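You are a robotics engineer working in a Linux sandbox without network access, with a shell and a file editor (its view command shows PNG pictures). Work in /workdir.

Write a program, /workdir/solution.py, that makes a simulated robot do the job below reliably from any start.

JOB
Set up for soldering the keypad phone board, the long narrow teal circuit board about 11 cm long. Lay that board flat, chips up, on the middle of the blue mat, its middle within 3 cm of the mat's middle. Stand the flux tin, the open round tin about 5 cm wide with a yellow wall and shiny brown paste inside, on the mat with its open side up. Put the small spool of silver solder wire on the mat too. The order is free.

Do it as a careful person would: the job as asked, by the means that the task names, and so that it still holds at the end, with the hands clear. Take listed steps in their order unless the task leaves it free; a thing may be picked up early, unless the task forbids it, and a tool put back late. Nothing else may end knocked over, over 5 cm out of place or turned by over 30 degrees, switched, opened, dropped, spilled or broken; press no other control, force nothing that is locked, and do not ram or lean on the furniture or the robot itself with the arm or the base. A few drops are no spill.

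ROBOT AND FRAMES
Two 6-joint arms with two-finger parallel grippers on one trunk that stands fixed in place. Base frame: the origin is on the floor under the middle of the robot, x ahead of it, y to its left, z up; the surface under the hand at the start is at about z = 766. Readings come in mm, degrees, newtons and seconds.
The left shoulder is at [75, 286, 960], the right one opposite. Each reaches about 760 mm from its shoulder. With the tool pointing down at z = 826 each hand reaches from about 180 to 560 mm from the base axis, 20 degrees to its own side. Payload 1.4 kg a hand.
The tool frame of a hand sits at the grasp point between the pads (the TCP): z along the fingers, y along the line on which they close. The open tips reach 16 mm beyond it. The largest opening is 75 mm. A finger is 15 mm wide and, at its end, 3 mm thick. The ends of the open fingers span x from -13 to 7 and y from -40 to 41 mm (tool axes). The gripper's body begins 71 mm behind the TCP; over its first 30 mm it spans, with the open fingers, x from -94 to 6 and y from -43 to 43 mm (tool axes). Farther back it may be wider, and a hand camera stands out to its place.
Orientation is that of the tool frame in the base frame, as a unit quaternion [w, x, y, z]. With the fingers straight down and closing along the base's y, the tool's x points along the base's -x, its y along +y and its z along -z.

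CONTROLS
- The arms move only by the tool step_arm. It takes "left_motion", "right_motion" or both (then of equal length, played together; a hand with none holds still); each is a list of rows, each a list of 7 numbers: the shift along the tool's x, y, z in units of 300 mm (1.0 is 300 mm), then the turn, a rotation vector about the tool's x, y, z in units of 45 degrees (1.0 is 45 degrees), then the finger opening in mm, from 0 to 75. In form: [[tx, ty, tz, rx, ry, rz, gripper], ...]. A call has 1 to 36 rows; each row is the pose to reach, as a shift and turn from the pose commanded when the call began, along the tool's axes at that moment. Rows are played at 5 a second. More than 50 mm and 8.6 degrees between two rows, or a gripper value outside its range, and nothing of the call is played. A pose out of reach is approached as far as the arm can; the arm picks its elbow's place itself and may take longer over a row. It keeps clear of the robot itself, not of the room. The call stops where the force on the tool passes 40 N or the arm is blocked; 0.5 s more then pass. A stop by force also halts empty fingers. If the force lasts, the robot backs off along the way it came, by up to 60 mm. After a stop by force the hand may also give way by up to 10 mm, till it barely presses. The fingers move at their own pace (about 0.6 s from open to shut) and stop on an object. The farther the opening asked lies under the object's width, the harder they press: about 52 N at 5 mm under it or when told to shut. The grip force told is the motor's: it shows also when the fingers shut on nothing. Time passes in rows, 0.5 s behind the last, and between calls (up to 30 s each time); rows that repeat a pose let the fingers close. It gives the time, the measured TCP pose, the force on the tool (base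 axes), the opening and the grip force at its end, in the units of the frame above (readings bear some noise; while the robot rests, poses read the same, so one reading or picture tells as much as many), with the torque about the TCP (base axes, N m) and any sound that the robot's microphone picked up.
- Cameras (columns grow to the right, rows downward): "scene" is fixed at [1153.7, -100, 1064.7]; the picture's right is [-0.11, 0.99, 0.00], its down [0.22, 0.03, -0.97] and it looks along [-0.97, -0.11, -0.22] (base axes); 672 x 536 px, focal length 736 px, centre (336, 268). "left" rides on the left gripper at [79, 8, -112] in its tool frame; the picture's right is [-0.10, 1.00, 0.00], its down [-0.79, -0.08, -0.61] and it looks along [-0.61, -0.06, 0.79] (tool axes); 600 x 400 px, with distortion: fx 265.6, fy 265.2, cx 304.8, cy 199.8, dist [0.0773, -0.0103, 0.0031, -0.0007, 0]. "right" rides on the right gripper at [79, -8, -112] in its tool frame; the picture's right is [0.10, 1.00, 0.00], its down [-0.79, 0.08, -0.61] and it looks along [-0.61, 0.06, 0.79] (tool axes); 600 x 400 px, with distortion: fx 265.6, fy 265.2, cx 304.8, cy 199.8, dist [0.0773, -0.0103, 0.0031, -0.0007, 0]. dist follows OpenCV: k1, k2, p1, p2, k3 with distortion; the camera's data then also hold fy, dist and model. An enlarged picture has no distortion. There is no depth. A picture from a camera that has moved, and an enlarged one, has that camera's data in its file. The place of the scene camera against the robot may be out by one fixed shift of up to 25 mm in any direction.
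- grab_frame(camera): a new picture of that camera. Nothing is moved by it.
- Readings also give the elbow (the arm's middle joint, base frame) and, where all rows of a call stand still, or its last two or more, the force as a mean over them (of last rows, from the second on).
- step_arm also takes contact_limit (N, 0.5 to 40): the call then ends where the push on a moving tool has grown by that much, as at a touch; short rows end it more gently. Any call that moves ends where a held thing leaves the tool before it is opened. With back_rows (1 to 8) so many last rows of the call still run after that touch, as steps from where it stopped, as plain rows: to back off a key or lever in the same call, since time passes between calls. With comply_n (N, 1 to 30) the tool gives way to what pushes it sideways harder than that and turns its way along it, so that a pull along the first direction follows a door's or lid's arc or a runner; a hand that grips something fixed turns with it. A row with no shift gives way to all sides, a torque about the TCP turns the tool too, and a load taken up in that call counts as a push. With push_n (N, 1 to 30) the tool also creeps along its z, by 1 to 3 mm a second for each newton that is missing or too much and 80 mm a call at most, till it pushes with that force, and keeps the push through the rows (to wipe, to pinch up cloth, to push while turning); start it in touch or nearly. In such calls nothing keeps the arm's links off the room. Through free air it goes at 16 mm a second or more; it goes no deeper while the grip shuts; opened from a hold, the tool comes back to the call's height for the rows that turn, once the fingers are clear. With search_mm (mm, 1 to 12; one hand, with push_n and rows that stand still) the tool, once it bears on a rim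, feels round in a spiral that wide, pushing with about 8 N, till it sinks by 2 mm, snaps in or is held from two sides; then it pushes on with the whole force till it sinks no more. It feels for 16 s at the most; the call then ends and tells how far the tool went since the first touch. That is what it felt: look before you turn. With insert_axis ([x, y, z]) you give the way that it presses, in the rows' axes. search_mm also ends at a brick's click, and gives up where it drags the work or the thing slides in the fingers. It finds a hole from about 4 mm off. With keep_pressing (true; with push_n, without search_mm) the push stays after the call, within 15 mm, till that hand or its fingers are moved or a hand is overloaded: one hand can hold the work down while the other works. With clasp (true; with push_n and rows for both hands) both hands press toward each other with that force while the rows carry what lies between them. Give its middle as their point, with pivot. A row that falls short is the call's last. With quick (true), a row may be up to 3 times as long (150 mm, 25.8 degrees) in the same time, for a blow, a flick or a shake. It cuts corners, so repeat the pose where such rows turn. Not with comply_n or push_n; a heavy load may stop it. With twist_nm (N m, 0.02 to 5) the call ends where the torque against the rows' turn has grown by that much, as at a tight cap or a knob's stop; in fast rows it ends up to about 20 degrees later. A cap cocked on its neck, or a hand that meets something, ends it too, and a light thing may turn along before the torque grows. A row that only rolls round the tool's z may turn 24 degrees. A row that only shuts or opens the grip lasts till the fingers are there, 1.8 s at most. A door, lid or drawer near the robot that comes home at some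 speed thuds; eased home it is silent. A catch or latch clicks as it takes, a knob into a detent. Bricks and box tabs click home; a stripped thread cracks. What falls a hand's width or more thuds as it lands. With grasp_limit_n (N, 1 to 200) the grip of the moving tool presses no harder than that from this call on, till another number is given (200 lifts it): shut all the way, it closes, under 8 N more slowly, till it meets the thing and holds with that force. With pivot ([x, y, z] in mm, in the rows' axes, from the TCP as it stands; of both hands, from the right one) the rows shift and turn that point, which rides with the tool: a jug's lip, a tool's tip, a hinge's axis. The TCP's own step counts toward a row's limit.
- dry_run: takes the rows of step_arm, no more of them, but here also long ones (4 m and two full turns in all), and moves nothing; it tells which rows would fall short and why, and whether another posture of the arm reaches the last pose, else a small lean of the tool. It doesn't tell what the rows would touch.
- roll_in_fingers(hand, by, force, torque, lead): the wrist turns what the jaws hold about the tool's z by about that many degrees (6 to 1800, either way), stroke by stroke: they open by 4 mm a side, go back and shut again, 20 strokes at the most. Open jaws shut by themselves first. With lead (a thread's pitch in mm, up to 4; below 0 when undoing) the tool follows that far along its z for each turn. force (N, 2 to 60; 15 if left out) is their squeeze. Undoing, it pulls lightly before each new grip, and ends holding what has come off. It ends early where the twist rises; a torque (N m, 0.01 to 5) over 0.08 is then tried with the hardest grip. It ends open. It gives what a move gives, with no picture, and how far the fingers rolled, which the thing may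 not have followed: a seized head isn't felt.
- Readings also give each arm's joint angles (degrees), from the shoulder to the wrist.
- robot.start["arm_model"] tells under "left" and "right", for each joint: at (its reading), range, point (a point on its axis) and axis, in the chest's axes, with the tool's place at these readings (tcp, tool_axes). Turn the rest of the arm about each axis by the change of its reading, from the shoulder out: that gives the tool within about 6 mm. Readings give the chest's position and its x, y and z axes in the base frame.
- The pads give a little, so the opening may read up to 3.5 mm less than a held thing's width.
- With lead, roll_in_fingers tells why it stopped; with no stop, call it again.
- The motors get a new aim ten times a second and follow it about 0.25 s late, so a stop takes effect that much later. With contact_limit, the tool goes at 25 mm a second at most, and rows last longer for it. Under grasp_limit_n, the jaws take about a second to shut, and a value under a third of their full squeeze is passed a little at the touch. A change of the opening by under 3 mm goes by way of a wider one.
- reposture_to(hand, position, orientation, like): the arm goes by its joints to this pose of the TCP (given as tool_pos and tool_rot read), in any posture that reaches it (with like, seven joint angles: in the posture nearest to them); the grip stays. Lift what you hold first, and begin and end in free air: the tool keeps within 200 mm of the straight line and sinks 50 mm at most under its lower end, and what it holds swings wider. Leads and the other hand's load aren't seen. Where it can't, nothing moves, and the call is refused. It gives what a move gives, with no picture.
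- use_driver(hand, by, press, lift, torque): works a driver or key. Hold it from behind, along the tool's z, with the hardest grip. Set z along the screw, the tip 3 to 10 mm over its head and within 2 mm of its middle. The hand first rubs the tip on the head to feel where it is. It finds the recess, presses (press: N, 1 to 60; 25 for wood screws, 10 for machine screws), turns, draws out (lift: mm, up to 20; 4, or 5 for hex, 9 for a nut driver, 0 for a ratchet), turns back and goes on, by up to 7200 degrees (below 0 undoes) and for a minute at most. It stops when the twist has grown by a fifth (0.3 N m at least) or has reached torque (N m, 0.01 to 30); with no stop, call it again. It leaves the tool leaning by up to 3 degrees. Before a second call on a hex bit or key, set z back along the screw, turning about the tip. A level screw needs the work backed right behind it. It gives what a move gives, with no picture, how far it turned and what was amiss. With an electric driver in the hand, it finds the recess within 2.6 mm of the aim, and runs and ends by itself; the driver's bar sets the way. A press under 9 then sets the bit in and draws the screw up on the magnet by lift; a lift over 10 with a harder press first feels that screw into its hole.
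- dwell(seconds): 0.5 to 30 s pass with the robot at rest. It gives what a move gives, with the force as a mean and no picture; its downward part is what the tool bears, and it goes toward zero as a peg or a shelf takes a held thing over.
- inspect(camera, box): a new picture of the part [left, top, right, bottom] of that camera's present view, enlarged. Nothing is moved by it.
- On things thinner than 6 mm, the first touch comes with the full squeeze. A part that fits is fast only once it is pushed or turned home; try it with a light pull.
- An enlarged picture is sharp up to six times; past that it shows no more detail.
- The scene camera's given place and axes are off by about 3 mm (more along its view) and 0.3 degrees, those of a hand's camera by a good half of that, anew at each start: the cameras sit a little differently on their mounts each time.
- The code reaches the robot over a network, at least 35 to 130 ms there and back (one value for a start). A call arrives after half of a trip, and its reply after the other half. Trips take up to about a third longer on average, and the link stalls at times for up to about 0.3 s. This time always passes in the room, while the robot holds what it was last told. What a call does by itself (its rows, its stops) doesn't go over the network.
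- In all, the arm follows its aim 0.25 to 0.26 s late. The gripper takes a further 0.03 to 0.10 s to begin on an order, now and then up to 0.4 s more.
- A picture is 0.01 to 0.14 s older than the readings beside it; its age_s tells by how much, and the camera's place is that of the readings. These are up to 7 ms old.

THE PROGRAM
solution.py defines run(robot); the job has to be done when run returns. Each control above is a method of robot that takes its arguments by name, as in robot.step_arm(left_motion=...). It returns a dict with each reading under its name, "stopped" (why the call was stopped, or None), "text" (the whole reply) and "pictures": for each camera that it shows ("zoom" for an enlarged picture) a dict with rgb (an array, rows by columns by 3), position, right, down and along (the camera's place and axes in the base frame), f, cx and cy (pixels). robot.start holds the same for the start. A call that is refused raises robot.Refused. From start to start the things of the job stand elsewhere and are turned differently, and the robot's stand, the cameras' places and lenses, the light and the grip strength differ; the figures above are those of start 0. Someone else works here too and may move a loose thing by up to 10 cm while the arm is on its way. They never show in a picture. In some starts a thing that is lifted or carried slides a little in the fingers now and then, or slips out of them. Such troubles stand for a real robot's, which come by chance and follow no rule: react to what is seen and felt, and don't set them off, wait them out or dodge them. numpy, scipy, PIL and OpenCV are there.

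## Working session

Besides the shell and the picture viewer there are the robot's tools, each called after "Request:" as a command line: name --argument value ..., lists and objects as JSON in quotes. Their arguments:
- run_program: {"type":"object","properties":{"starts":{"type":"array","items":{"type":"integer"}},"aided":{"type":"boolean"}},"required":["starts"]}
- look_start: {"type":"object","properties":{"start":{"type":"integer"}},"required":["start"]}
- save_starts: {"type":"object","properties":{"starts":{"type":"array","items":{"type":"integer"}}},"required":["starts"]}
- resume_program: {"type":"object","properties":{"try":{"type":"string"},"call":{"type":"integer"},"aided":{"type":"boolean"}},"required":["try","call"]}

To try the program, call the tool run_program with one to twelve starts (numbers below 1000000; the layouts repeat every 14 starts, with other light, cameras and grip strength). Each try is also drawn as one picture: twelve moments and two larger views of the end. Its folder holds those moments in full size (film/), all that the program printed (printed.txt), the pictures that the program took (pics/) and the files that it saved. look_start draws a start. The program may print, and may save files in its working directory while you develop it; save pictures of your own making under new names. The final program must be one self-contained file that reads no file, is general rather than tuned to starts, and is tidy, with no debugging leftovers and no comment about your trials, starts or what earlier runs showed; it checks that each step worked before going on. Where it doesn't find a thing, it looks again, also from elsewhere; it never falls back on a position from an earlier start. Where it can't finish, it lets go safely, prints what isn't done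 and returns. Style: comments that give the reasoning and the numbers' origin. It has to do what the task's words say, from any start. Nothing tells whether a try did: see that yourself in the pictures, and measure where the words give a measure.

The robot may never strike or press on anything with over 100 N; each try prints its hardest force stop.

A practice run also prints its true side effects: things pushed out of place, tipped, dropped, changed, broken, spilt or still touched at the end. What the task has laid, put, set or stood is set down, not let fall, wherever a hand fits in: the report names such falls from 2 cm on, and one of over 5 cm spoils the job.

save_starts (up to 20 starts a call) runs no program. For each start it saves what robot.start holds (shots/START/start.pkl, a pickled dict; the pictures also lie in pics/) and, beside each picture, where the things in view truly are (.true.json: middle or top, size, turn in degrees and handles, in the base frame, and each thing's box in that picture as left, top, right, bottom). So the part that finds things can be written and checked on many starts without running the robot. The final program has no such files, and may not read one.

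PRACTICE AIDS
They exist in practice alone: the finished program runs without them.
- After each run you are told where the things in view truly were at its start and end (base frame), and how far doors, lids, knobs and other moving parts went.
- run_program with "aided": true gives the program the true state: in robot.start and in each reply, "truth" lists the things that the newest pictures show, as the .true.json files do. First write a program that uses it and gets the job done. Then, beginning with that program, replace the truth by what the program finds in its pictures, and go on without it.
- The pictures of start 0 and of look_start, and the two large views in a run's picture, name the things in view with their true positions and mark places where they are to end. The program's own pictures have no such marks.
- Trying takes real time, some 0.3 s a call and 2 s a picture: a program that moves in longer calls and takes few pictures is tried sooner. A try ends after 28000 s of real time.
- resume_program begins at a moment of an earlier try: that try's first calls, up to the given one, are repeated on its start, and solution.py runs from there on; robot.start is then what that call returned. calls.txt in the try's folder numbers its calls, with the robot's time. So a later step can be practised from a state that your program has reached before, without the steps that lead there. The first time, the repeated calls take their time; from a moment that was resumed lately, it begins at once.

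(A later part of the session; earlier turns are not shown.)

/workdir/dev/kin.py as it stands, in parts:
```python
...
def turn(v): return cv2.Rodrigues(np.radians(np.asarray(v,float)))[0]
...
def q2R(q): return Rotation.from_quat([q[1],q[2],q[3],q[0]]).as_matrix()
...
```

View /workdir/view/a.png

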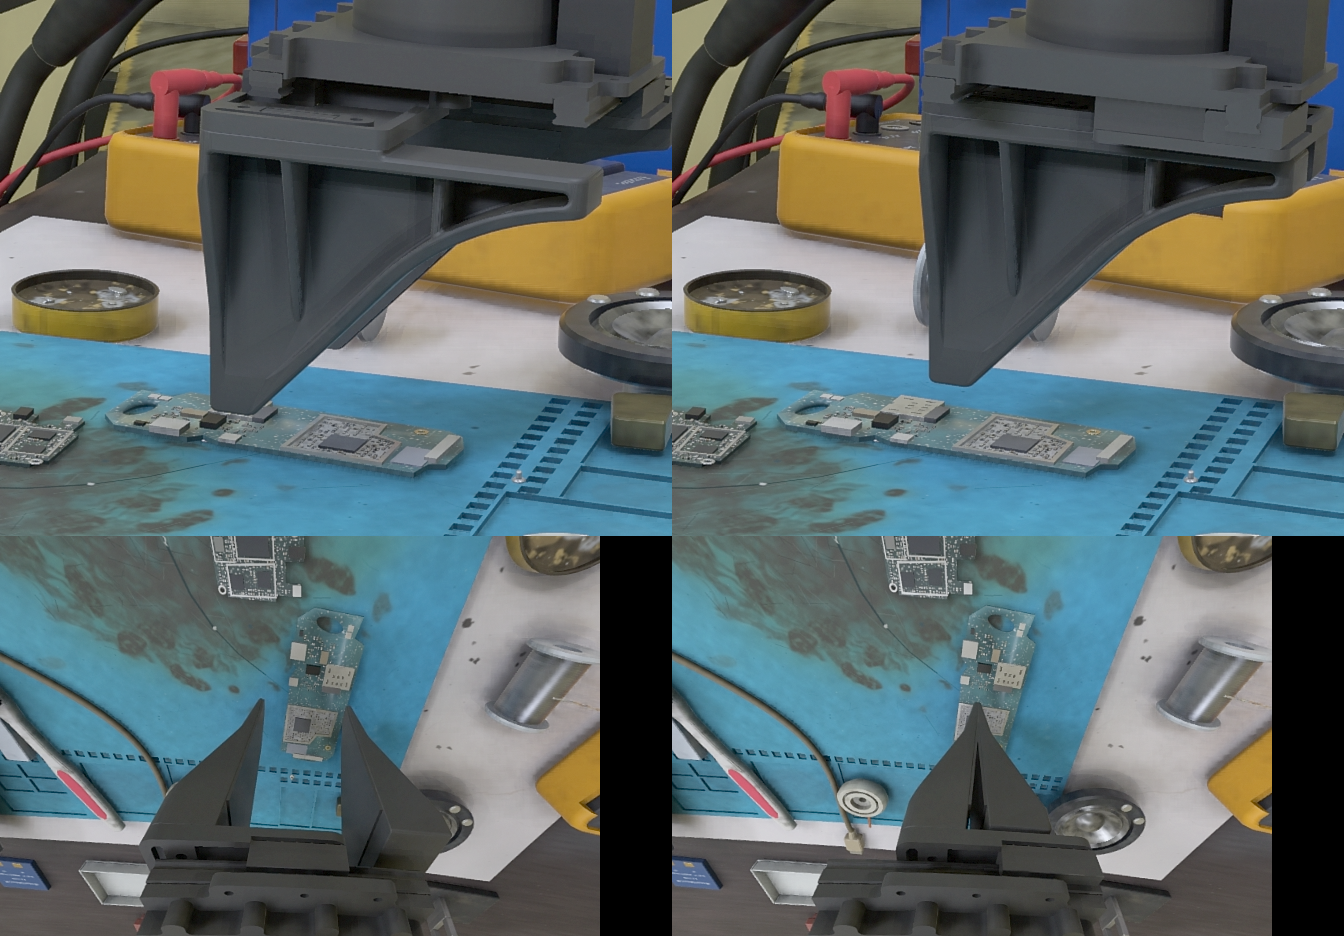

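```bash
cd /workdir; cat > dev/slam0.py <<'E'
import sys; sys.path.insert(0,'/workdir/dev')
from kin import *
from scipy.optimize import least_squares
MAT_Z=770.
class Grid:
    def __init__(s,lo,hi,step=1.0):
        s.lo=np.array(lo,float); s.step=step
        s.shape=tuple(np.ceil((np.array(hi)-s.lo)/step).astype(int))
        s.xy=s.lo+step*np.moveaxis(np.indices(s.shape),0,-1)
    def points(s,z): return np.dstack([s.xy,np.full(s.shape,z)])
    def to_xy(s,uv): return s.lo+s.step*np.asarray(uv,float)[...,::-1]
    def to_uv(s,xy): return ((np.asarray(xy,float)-s.lo)/s.step)[...,::-1]
class View:
    def __init__(s,pic,tcp,Rt,gap):
        s.rgb=pic['rgb']; s.f=np.array([pic['f'],pic.get('fy',pic['f'])]); s.mid=np.array([pic['cx'],pic['cy']])
        s.dist=np.array(pic.get('dist',np.zeros(5)),float)
        s.R0=Rotation.from_matrix(np.array([pic['right'],pic['down'],pic['along']]).T).as_matrix(); s.c0=np.array(pic['position'],float)
        s.tcp=np.array(tcp,float); s.Rt=Rt; s.set(np.zeros(6))
        s.clear=np.full(s.rgb.shape[:2],255,'u1')
        for side in(-1,1):
            P=[(x,side*(gap/2+y),z) for x,y,z in [(8,-1,17),(8,4,17),(-6,-1,17),(-6,4,17),(11,-1,-58),(11,30,-45),(11,30,-58),(-90,30,-58),(-90,-1,-58),(-52,-1,-32),(-52,22,-32)]]
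            cv2.fillConvexPoly(s.clear,cv2.convexHull(np.int32(s.project(np.array(P)@Rt.T+s.tcp))),0)
        P=[(x,y,z) for x in(11,-94) for y in(-45,45) for z in(-52,-90)]
        cv2.fillConvexPoly(s.clear,cv2.convexHull(np.int32(s.project(np.array(P)@Rt.T+s.tcp))),0)
    def pose(s,e):
        W=turn(e[3:]); return W@s.R0,s.tcp+e[:3]+W@(s.c0-s.tcp)
    def set(s,e): s.err=np.array(e); s.R,s.c=s.pose(s.err)
    def project(s,P):
        Q=(P-s.c)@s.R; z=np.maximum(Q[...,2],1)
        x,y=np.clip(Q[...,0]/z,-2,2),np.clip(Q[...,1]/z,-2,2)
        k1,k2,p1,p2,_=s.dist; r2=x*x+y*y; k=1+k1*r2+k2*r2*r2
        return np.stack([x*k+2*p1*x*y+p2*(r2+2*x*x),y*k+p1*(r2+2*y*y)+2*p2*x*y],-1)*s.f+s.mid
    def plan(s,grid,z):
        uv=s.project(grid.points(z)).astype('f4')
        return cv2.remap(s.rgb,uv,None,cv2.INTER_LINEAR),cv2.remap(s.clear,uv,None,cv2.INTER_LINEAR)==255
    def rays(s,xy,z): return (np.c_[xy,np.full(len(xy),z)]-s.c)@s.R
    def hits(s,rays,e,z):
        R,c=s.pose(e); d=rays@R.T
        return c[:2]+d[:,:2]*((z-c[2])/d[:,2:])
def detail(im,ok):
    g=np.log(im.astype('f4')[...,1:].mean(2)+10); w=ok.astype('f4')
    B=lambda a,s:cv2.GaussianBlur(a,(0,0),s)
    return (B(g*w,.8)/(B(w,.8)+1e-6)-B(g*w,6)/(B(w,6)+1e-6))*w
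def match(a,oka,b,okb,reach,h=11):
    both=cv2.erode((oka&okb).astype('u1'),np.ones((2*h+1,2*h+1),'u1'),borderValue=0)
    m=h+reach; both[:m]=0; both[-m:]=0; both[:,:m]=0; both[:,-m:]=0
    pts=cv2.goodFeaturesToTrack(a,150,0.003,9,mask=both,blockSize=13)
    A=[];Bs=[]
    for u,v in ([] if pts is None else pts[:,0].astype(int)):
        s=cv2.matchTemplate(b[v-m:v+m+1,u-m:u+m+1],a[v-h:v+h+1,u-h:u+h+1],cv2.TM_CCOEFF_NORMED)
        i,j=np.unravel_index(s.argmax(),s.shape); top=s[i,j]
        if top<.7 or not(0<i<2*reach and 0<j<2*reach): continue
        du=(s[i,j+1]-s[i,j-1])/(2*(2*top-s[i,j+1]-s[i,j-1])+1e-9); dv=(s[i+1,j]-s[i-1,j])/(2*(2*top-s[i+1,j]-s[i-1,j])+1e-9)
        s[max(i-3,0):i+4,max(j-3,0):j+4]=0
        if s.max()>top-.05: continue
        A.append((u,v)); Bs.append((u+j-reach+du,v+i-reach+dv))
    return np.reshape(A,(-1,2)),np.reshape(Bs,(-1,2))
def matlike(im):
    r,g,b=np.moveaxis(im.astype('f4')+5,2,0)
    blue=(r<.6*g)&(b>.85*g)&(b<1.7*g)
    blue=cv2.morphologyEx(blue.astype('u1'),cv2.MORPH_OPEN,np.ones((7,7),'u1'))
    n,lab,st,_=cv2.connectedComponentsWithStats(blue)
    return blue,lab,st
def adjust(views,grid,area):
    for reach,tol in((24,3),(8,1),(4,.4),(4,.3)):
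        D=[]
        for v in views:
            im,ok=v.plan(grid,MAT_Z)
            r,g,b=np.moveaxis(im.astype('f4')+5,2,0)
            ok2=ok&area
            if reach<10:
                ok2&=cv2.blur(((r>1.08*g)|(r>np.median(g[ok2])*.9)).astype('f4'),(3,3))<.5
            D.append((detail(im,ok),ok2))
        pairs=[]
        for i in range(len(views)):
            for j in range(i):
                a,b=match(*D[i],*D[j],reach)
                if len(a): pairs.append((i,j,views[i].rays(grid.to_xy(a),MAT_Z),views[j].rays(grid.to_xy(b),MAT_Z)))
        def res(x,raw=False):
            E=x.reshape(-1,6)
            d=np.vstack([views[i].hits(a,E[i],MAT_Z)-views[j].hits(b,E[j],MAT_Z) for i,j,a,b in pairs])
            n=np.linalg.norm(d,axis=1,keepdims=True)+1e-9
            if raw: return n.ravel()
            d=d/n*np.sqrt(np.log1p((n/tol)**2))
            mean=E.mean(0)
            return np.r_[d.ravel(),((E-mean)/[2,2,2,1,1,1]).ravel(),mean/[3,3,3,4,4,4]]
        x=least_squares(res,np.ravel([v.err for v in views]),max_nfev=15).x
        for v,e in zip(views,x.reshape(-1,6)): v.set(e)
        n=res(x,True); print(reach,len(n),np.percentile(n,[25,50,75,90]).round(2))
if __name__=='__main__':
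  import pickle,time
  np.set_printoptions(precision=1,suppress=True,linewidth=150)
  out=[]
  for s in (0,4,5,7):
    L=pickle.load(open(f'/workdir/runs/003_start{s}/log.pkl','rb'))
    T={t['name']:t for t in L[0][1]['truth']}; M=np.array(T['soldering mat']['centre'][:2])
    V=[View(e[2],e[1]['right_tool_pos'],q2R(e[1]['right_tool_rot']),e[1]['right_finger_gap']) for e in L[1:] if e[0] not in('zoom',)]
    grid=Grid(M-[230,230],M+[230,380])
    area=(np.abs(grid.xy-M)<[150,170]).all(-1)
    t=time.time(); adjust(V[:6],grid,area); print(time.time()-t)
    E6=np.array([v.err for v in V[:6]])
    for v in V[6:]: v.set(E6.mean(0))
    adjust(V[:11],grid,area)
    for k,v in enumerate(V[:11]): print(v.tcp,v.err,E6[k] if k<6 else '')
    P=[v.plan(grid,MAT_Z) for v in V[:6]]
    S=np.array([np.where(ok[...,None],im,np.nan) for im,ok in P])
    im=np.nan_to_num(np.nanmedian(S,0)).astype('u1')[:,:,::-1].copy()
    for n in ('soldering mat','keypad phone board','flux tin','solder spool'):
        t=T[n]; a=np.radians(t['yaw']); R=np.array([[np.cos(a),-np.sin(a)],[np.sin(a),np.cos(a)]])
        q=np.array([[1,1],[1,-1],[-1,-1],[-1,1]])*np.array(t['size'][:2])/2@R.T+t['centre'][:2]
        cv2.polylines(im,[np.int32(grid.to_uv(q))],True,(0,0,255))
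    out.append(im)
  cv2.imwrite('/workdir/view/a.png',np.vstack([np.hstack(out[:2]),np.hstack(out[2:])]))
E
python3 dev/slam0.py 2>&1 | grep -v Warn
```

```text
  im=np.nan_to_num(np.nanmedian(S,0)).astype('u1')[:,:,::-1].copy()
24 998 [0.3 0.6 1.1 1.7]
8 955 [0.1 0.2 0.5 0.8]
4 970 [0.1 0.2 0.4 0.8]
4 939 [0.1 0.2 0.4 0.8]
3.5889546871185303
24 1646 [0.4 0.7 1.2 2.2]
8 1288 [0.1 0.2 0.4 0.8]
4 1346 [0.1 0.2 0.4 0.8]
4 1338 [0.1 0.2 0.4 0.8]
[ 295.1 -176.2  997. ] [ 2.4  4.6 -5.5  1.5 -2.8 -1.6] [ 2.3  2.9 -8.3  1.5 -2.8 -1.2]
[ 333.6 -268.6  973.5] [ 1.3  1.4 -5.2  0.9 -3.3 -1.5] [ 1.5  0.8 -7.6  0.9 -3.3 -1.2]
[ 453.8 -249.9  924.1] [ 0.2 -2.2 -4.2  0.9 -3.1 -1.7] [-0.5 -2.2 -6.2  0.9 -3.1 -1.3]
[ 452.9 -108.2  913.4] [ 1.5 -1.  -4.1  1.6 -2.7 -1.7] [-0.2 -1.9 -6.1  1.5 -2.7 -1.3]
[335.4 -37.  946.6] [ 1.2  3.4 -5.5  2.  -2.1 -1.8] [-0.2  1.1 -7.9  2.  -2.1 -1.4]
[402.7   9.8 903.5] [-0.7  1.1 -4.6  2.  -2.1 -1.6] [-2.8 -0.7 -6.6  1.9 -2.1 -1.3]
[421.5  30.5 847.1] [-1.4 -1.9 -4.   1.2 -1.6 -2.7] 
[417.6  30.2 843.3] [-2.8 -1.6 -4.7  1.7 -1.6 -1.2] 
[411.  -42.2 821.2] [-6.5 -7.2 -5.5  1.6 -1.4 -1.6] 
[466.2  -3.4 835.8] [ 8.8  8.1 13.9  3.2 -4.9 -1.5] 
[470.8  -0.3 815.1] [-4.1 -4.7 -3.6  1.7 -2.  -1.5] 
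24 848 [0.4 0.6 1.  1.9]
8 913 [0.1 0.2 0.4 0.8]
4 935 [0.1 0.2 0.3 0.7]
4 921 [0.1 0.2 0.4 0.8]
3.3640635013580322
24 2061 [0.3 0.6 1.  1.6]
8 1780 [0.1 0.2 0.4 0.7]
4 1908 [0.1 0.1 0.3 0.7]
4 1864 [0.1 0.1 0.3 0.7]
[ 294.8 -129.   996. ] [ 1.9  0.8 -1.3 -3.1  1.4  3.1] [ 1.2 -0.7  0.1 -3.   1.4  2.8]
[ 335.7 -219.3  972.9] [-0.2  4.2  0.5 -2.3  2.1  3.3] [-1.1  2.3  1.9 -2.3  2.1  3. ]
[ 453.3 -197.7  922.5] [-0.8  6.9 -0.2 -2.3  2.2  3.3] [-1.   4.5  1.  -2.2  2.3  3. ]
[454.4 -56.9 911.8] [-1.7  1.3 -3.2 -3.2  1.8  3. ] [-1.3 -0.5 -2.1 -3.2  1.8  2.7]
[335.2  12.6 944.8] [ 2.  -1.8 -4.2 -3.9  0.8  3. ] [ 2.3 -2.8 -2.8 -3.9  0.9  2.7]
[402.3  61.7 906. ] [-0.8 -1.5 -6.  -4.2  0.7  2.9] [-0.2 -2.8 -5.1 -4.2  0.6  2.6]
[419.3  79.2 846. ] [ 2.2 -3.4 -6.8 -3.8  0.   2.8] 
[418.8  80.9 835.3] [-1.4 -2.9 -6.2 -4.3  1.   3. ] 
[352.6  52.6 819.3] [ 3.9 -5.1 -3.6 -3.7  0.4  3.1] 
[450.6 -27.2 835.7] [-2.2  0.7 -3.  -3.2  1.4  3.3] 
[451.8 -26.8 807. ] [-2.8  0.7 -2.7 -3.3  1.5  3.3] 
24 896 [0.5 0.8 1.4 2.3]
8 852 [0.1 0.3 0.7 1.4]
4 898 [0.1 0.3 0.6 1.2]
4 894 [0.1 0.3 0.6 1.2]
2.8446104526519775
24 2100 [0.4 0.7 1.3 2.3]
8 1747 [0.1 0.3 0.7 1.4]
4 1875 [0.1 0.2 0.6 1.1]
4 1797 [0.1 0.2 0.6 1.2]
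[ 342.2 -126.9 1001.5] [ 2.5  2.1 -6.6 -1.2 -2.9 -2.1] [ 2.   1.3 -6.2 -1.2 -2.9 -2.2]
[ 383.2 -217.4  974.3] [ 1.5  1.4 -5.8 -1.6 -2.5 -2.1] [ 1.1  0.5 -5.2 -1.6 -2.5 -2.2]
[ 501.7 -195.6  924.9] [-1.4  2.4 -4.3 -1.4 -2.3 -2.3] [-1.7  1.3 -4.1 -1.4 -2.3 -2.3]
[503.1 -58.6 914.5] [-0.4 -1.3 -3.  -0.3 -2.5 -2.7] [-0.8 -2.1 -2.9 -0.3 -2.6 -2.7]
[385.4  11.8 942.2] [ 1.7  0.4 -5.8 -0.4 -2.8 -2.6] [ 1.5 -0.3 -5.6 -0.4 -2.8 -2.6]
[451.3  62.1 904.3] [-2.2 -0.4 -2.2  0.3 -2.3 -2.5] [-2.1 -0.6 -3.1  0.1 -2.5 -2.7]
[441.3  88.8 848.3] [ 0.   0.  -3.9 -0.6 -2.7 -2.4] 
[439.9  89.8 836.5] [ 0.3 -2.3 -2.1  0.4 -2.9 -2.6] 
[377.5  80.  827.3] [ 2.1 -2.  -5.5 -0.4 -3.2 -2.5] 
[500.3 -26.8 831.4] [-2.  -0.3 -3.2 -0.6 -2.8 -2.4] 
[502.2 -26.1 807.2] [-2.1  0.1 -2.1 -0.5 -2.8 -2.3] 
24 846 [0.5 0.7 1.2 2. ]
8 657 [0.1 0.2 0.6 1.1]
4 671 [0.1 0.2 0.6 1.1]
4 676 [0.1 0.2 0.5 1.1]
2.7557263374328613
24 1936 [0.4 0.7 1.2 2. ]
8 1444 [0.1 0.3 0.5 1.1]
4 1589 [0.1 0.2 0.5 1.1]
4 1577 [0.1 0.2 0.5 1.1]
[ 292.9  -78.7 1001.7] [ 2.9  1.2 -3.2 -1.4 -1.7 -0.6] [ 2.4 -0.1 -2.9 -1.4 -1.7 -0.7]
[ 333.5 -165.1  969.6] [ 0.6  2.3 -2.4 -1.6 -1.1 -0.3] [ 0.   0.9 -2.4 -1.5 -1.2 -0.4]
[ 452.  -144.7  922.3] [-1.5  2.9 -2.4 -1.6 -1.  -0.3] [-1.8  1.6 -2.1 -1.6 -1.  -0.5]
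[452.4  -6.7 913.1] [-0.2 -0.6 -2.3 -1.4 -1.2 -0.8] [-0.5 -1.7 -2.1 -1.5 -1.3 -0.9]
[334.2  61.9 943.7] [ 1.8  0.4 -4.  -1.4 -1.7 -0.9] [ 1.9 -0.5 -3.7 -1.5 -1.7 -1. ]
[400.4 113.8 905.2] [-2.4 -0.4 -2.5 -1.2 -1.4 -0.8] [-2.  -0.2 -4.  -1.5 -1.8 -1.2]
[418.  131.8 846.8] [-0.   0.  -2.4 -1.4 -1.5 -0.7] 
[420.  129.2 836.4] [ 0.6 -3.2 -1.5 -1.1 -1.8 -1. ] 
[335.6 104.9 818.5] [ 1.7 -2.5 -3.3 -1.4 -2.1 -0.8] 
[450.2  24.  835.5] [-1.8  0.  -1.9 -1.5 -1.5 -0.5] 
[450.5  23.1 804.8] [-1.6 -0.2 -1.9 -1.7 -1.7 -0.5] 
```

View /workdir/view/a.png

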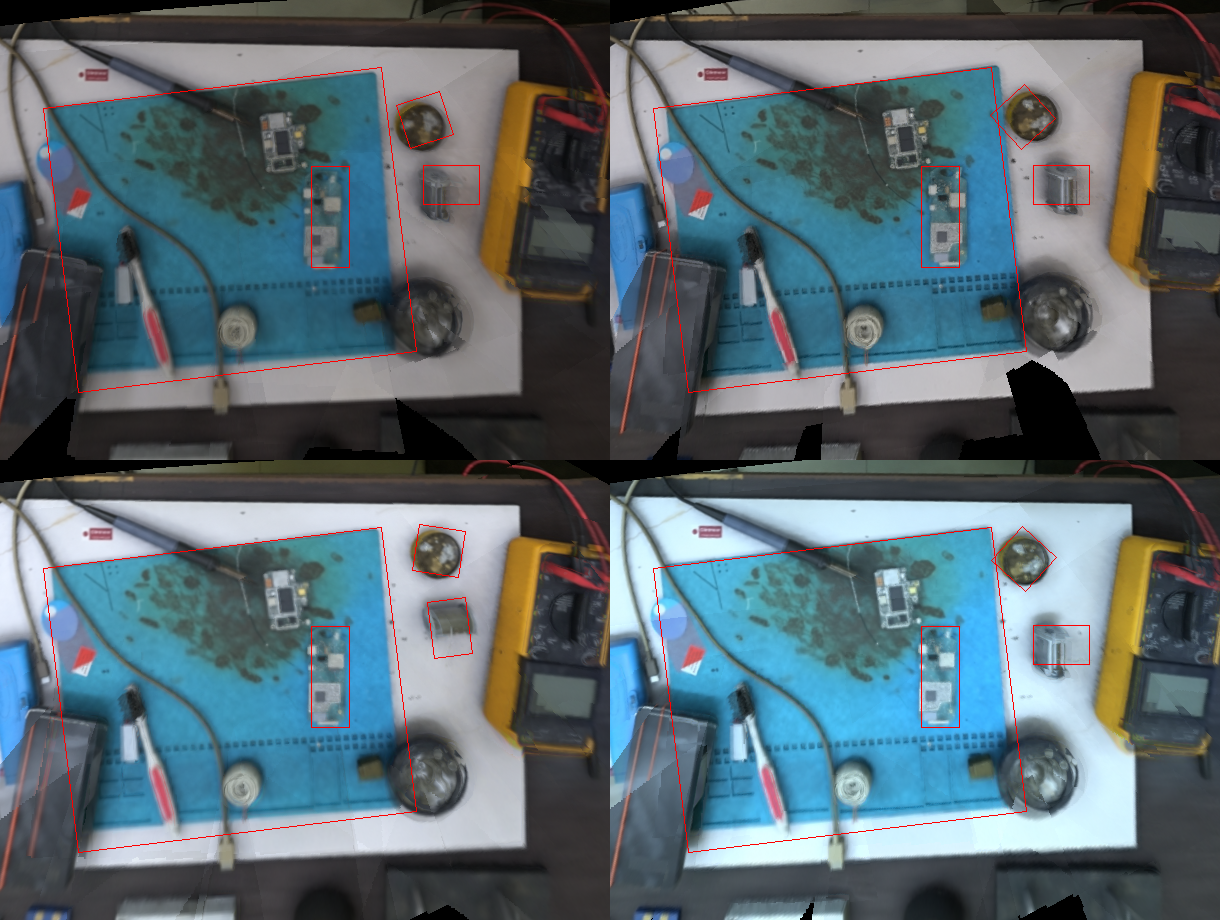

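```bash
cd /workdir; cat > dev/meas.py <<'E'
from slam0 import *
import pickle,io,contextlib
s=7
L=pickle.load(open(f'/workdir/runs/003_start{s}/log.pkl','rb'))
T={t['name']:t for t in L[0][1]['truth']}; M=np.array(T['soldering mat']['centre'][:2])
V=[View(e[2],e[1]['right_tool_pos'],q2R(e[1]['right_tool_rot']),e[1]['right_finger_gap']) for e in L[1:] if e[0] not in('zoom',)]
grid=Grid(M-[230,230],M+[230,380]); area=(np.abs(grid.xy-M)<[150,170]).all(-1)
with contextlib.redirect_stdout(io.StringIO()):
    adjust(V[:6],grid,area); E6=np.array([v.err for v in V[:6]])
    for v in V[6:]: v.set(E6.mean(0))
    adjust(V[:11],grid,area)
c=np.array(T['keypad phone board']['centre'][:2])
g=Grid(c-[60,35],c+[60,35],1/7.)
im=V[9].plan(g,772)[0][:,:,::-1].copy()
for k in range(-50,51,10):
    v=int((k+60)*7); cv2.line(im,(0,v),(25,v),(0,255,255)); cv2.putText(im,str(k),(0,v-2),0,.4,(0,255,255))
    cv2.line(im,(0,v),(490,v),(0,120,120)) if k%50==0 else 0
for k in range(-30,31,10):
    u=int((k+35)*7); cv2.line(im,(u,0),(u,25),(0,255,255)); cv2.putText(im,str(k),(u+2,12),0,.4,(0,255,255))
def crop(v,P,h=70):
    u=v.project(np.array(P,float)).astype(int)
    a=cv2.getRectSubPix(v.rgb[:,:,::-1].copy(),(2*h,2*h),(float(u[0]),float(u[1])))
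    return cv2.resize(a,(420,420),interpolation=cv2.INTER_CUBIC)
sp=[419,129.5,780]; tn=[333,106,775]
B=np.vstack([np.hstack([crop(V[6],sp),crop(V[7],sp)]),np.hstack([crop(V[8],tn),crop(V[4],[380,120,775])])])
cv2.imwrite('/workdir/view/a.png',np.hstack([im[:840],B]))
E
cd dev; python3 meas.py
```

```text
(no output)
```

View /workdir/view/a.png

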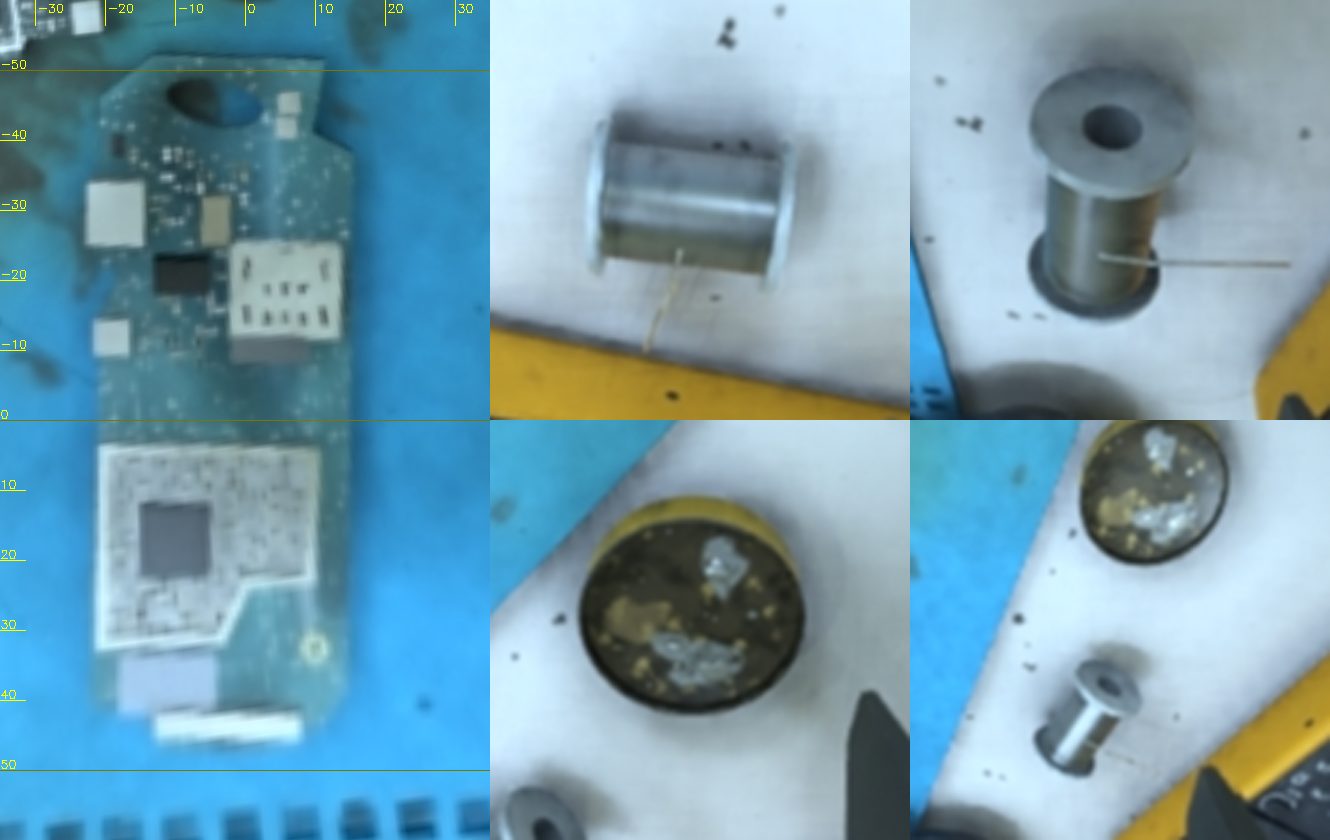

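```bash
cd /workdir; cat > dev/col.py <<'E'
from slam0 import *
import pickle,io,contextlib
np.set_printoptions(precision=2,suppress=True,linewidth=170)
for s in (0,4,5,7):
    L=pickle.load(open(f'/workdir/runs/003_start{s}/log.pkl','rb'))
    T={t['name']:t for t in L[0][1]['truth']}; M=np.array(T['soldering mat']['centre'][:2])
    V=[View(e[2],e[1]['right_tool_pos'],q2R(e[1]['right_tool_rot']),e[1]['right_finger_gap']) for e in L[1:] if e[0] not in('zoom',)]
    grid=Grid(M-[230,230],M+[230,380]); area=(np.abs(grid.xy-M)<[150,170]).all(-1)
    with contextlib.redirect_stdout(io.StringIO()): adjust(V[:6],grid,area)
    spots=dict(sheet=(70,440),sheet2=(260,430),mat=(250,260),mat2=(190,365),stain=(125,235),stain2=(103,312),cable=(215,160),torch=(215,10),pick=(163,55),iron=(62,160),grip=(90,205),brass=(308,368),tin=(150,0))
    print(s)
    w=None
    for n,(i,j) in spots.items():
        c=[]
        for v in V[:6]:
            im,ok=v.plan(grid,770)
            if ok[i,j]:
                p=im[i-3:i+4,j-3:j+4].reshape(-1,3).astype(float)
                c.append(p[np.argsort(p[:,2]/p[:,0])[:8]].mean(0) if n=='cable' else np.median(p,0))
        c=np.array(c)
        if len(c)==0 or n=='tin': continue
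        if w is None: w=np.median(c,0); print(w)
        m=np.median(c,0)/w
        print('  ',n,m,'r/g %.2f b/g %.2f'%(m[0]/m[1],m[2]/m[1]),c[:,1]/w[1] if n in('sheet','mat','stain') else '')
E
cd dev; python3 col.py
```

```text
0
[162.5 158.  159. ]
   sheet [1. 1. 1.] r/g 1.00 b/g 1.00 [1.09 0.91]
   sheet2 [0.79 0.78 0.77] r/g 1.01 b/g 0.99 
   mat [0.28 0.69 0.85] r/g 0.40 b/g 1.23 [0.73 0.69 0.77 0.63 0.63]
   mat2 [0.27 0.69 0.94] r/g 0.39 b/g 1.36 
   stain [0.3  0.34 0.32] r/g 0.86 b/g 0.94 [0.37 0.34 0.31]
   stain2 [0.32 0.51 0.48] r/g 0.63 b/g 0.94 
   cable [0.3  0.7  0.82] r/g 0.44 b/g 1.17 
   torch [0.3  0.68 1.01] r/g 0.44 b/g 1.47 
   pick [0.53 0.65 0.92] r/g 0.81 b/g 1.41 
   iron [0.94 0.95 0.97] r/g 0.99 b/g 1.02 
   grip [0.34 0.39 0.4 ] r/g 0.89 b/g 1.03 
   brass [0.36 0.34 0.24] r/g 1.05 b/g 0.69 
4
[185. 182. 185.]
   sheet [1. 1. 1.] r/g 1.00 b/g 1.00 [1.01 1.   0.84]
   sheet2 [0.72 0.71 0.7 ] r/g 1.01 b/g 0.99 
   mat [0.31 0.72 0.87] r/g 0.43 b/g 1.21 [0.72 0.7  0.74 0.65 0.72]
   mat2 [0.28 0.71 0.96] r/g 0.39 b/g 1.35 
   stain [0.32 0.35 0.33] r/g 0.91 b/g 0.94 [0.37 0.35 0.32]
   stain2 [0.32 0.39 0.36] r/g 0.83 b/g 0.93 
   cable [0.29 0.58 0.7 ] r/g 0.50 b/g 1.19 
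   torch [0.39 0.76 1.08] r/g 0.51 b/g 1.42 
   pick [0.52 0.64 0.9 ] r/g 0.81 b/g 1.40 
   iron [0.74 0.75 0.76] r/g 0.99 b/g 1.01 
   grip [0.17 0.19 0.19] r/g 0.91 b/g 1.01 
   brass [0.22 0.41 0.44] r/g 0.55 b/g 1.08 
5
[144.5 144.5 146. ]
   sheet [1. 1. 1.] r/g 1.00 b/g 1.00 [0.96 1.04]
   sheet2 [0.86 0.87 0.87] r/g 0.98 b/g 1.00 
   mat [0.42 1.02 1.28] r/g 0.41 b/g 1.25 [1.02 1.02 0.98 1.12 1.15]
   mat2 [0.39 1.04 1.4 ] r/g 0.37 b/g 1.35 
   stain [0.46 0.53 0.53] r/g 0.87 b/g 1.00 [0.53 0.53 0.58]
   stain2 [0.47 0.57 0.53] r/g 0.82 b/g 0.93 
   cable [0.46 1.03 1.24] r/g 0.45 b/g 1.20 
   torch [0.6  1.18 1.7 ] r/g 0.51 b/g 1.44 
   pick [0.85 1.07 1.46] r/g 0.80 b/g 1.37 
   iron [1.27 1.31 1.39] r/g 0.96 b/g 1.06 
   grip [0.28 0.4  0.41] r/g 0.70 b/g 1.02 
   brass [0.56 0.55 0.41] r/g 1.01 b/g 0.74 
7
[191.5 220.5 237.5]
   sheet [1. 1. 1.] r/g 1.00 b/g 1.00 [1. 1.]
   sheet2 [0.67 0.67 0.66] r/g 1.00 b/g 0.99 
   mat [0.37 0.83 1.  ] r/g 0.44 b/g 1.20 [0.79 0.84 0.76 0.83 0.87]
   mat2 [0.34 0.83 1.07] r/g 0.41 b/g 1.30 
   stain [0.38 0.43 0.41] r/g 0.88 b/g 0.96 [0.42 0.43 0.43]
   stain2 [0.38 0.44 0.4 ] r/g 0.87 b/g 0.92 
   cable [0.36 0.75 0.88] r/g 0.48 b/g 1.18 
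   torch [0.48 0.84 1.07] r/g 0.56 b/g 1.27 
   pick [0.62 0.75 0.99] r/g 0.82 b/g 1.33 
   iron [0.84 0.85 0.86] r/g 0.99 b/g 1.02 
   grip [0.16 0.2  0.2 ] r/g 0.79 b/g 0.99 
   brass [0.5  0.48 0.35] r/g 1.05 b/g 0.72 
numpy/_core/fromnumeric.py:3860: RuntimeWarning: Mean of empty slice.
  return _methods._mean(a, axis=axis, dtype=dtype,
numpy/_core/_methods.py:136: RuntimeWarning: invalid value encountered in divide
  ret = um.true_divide(
```

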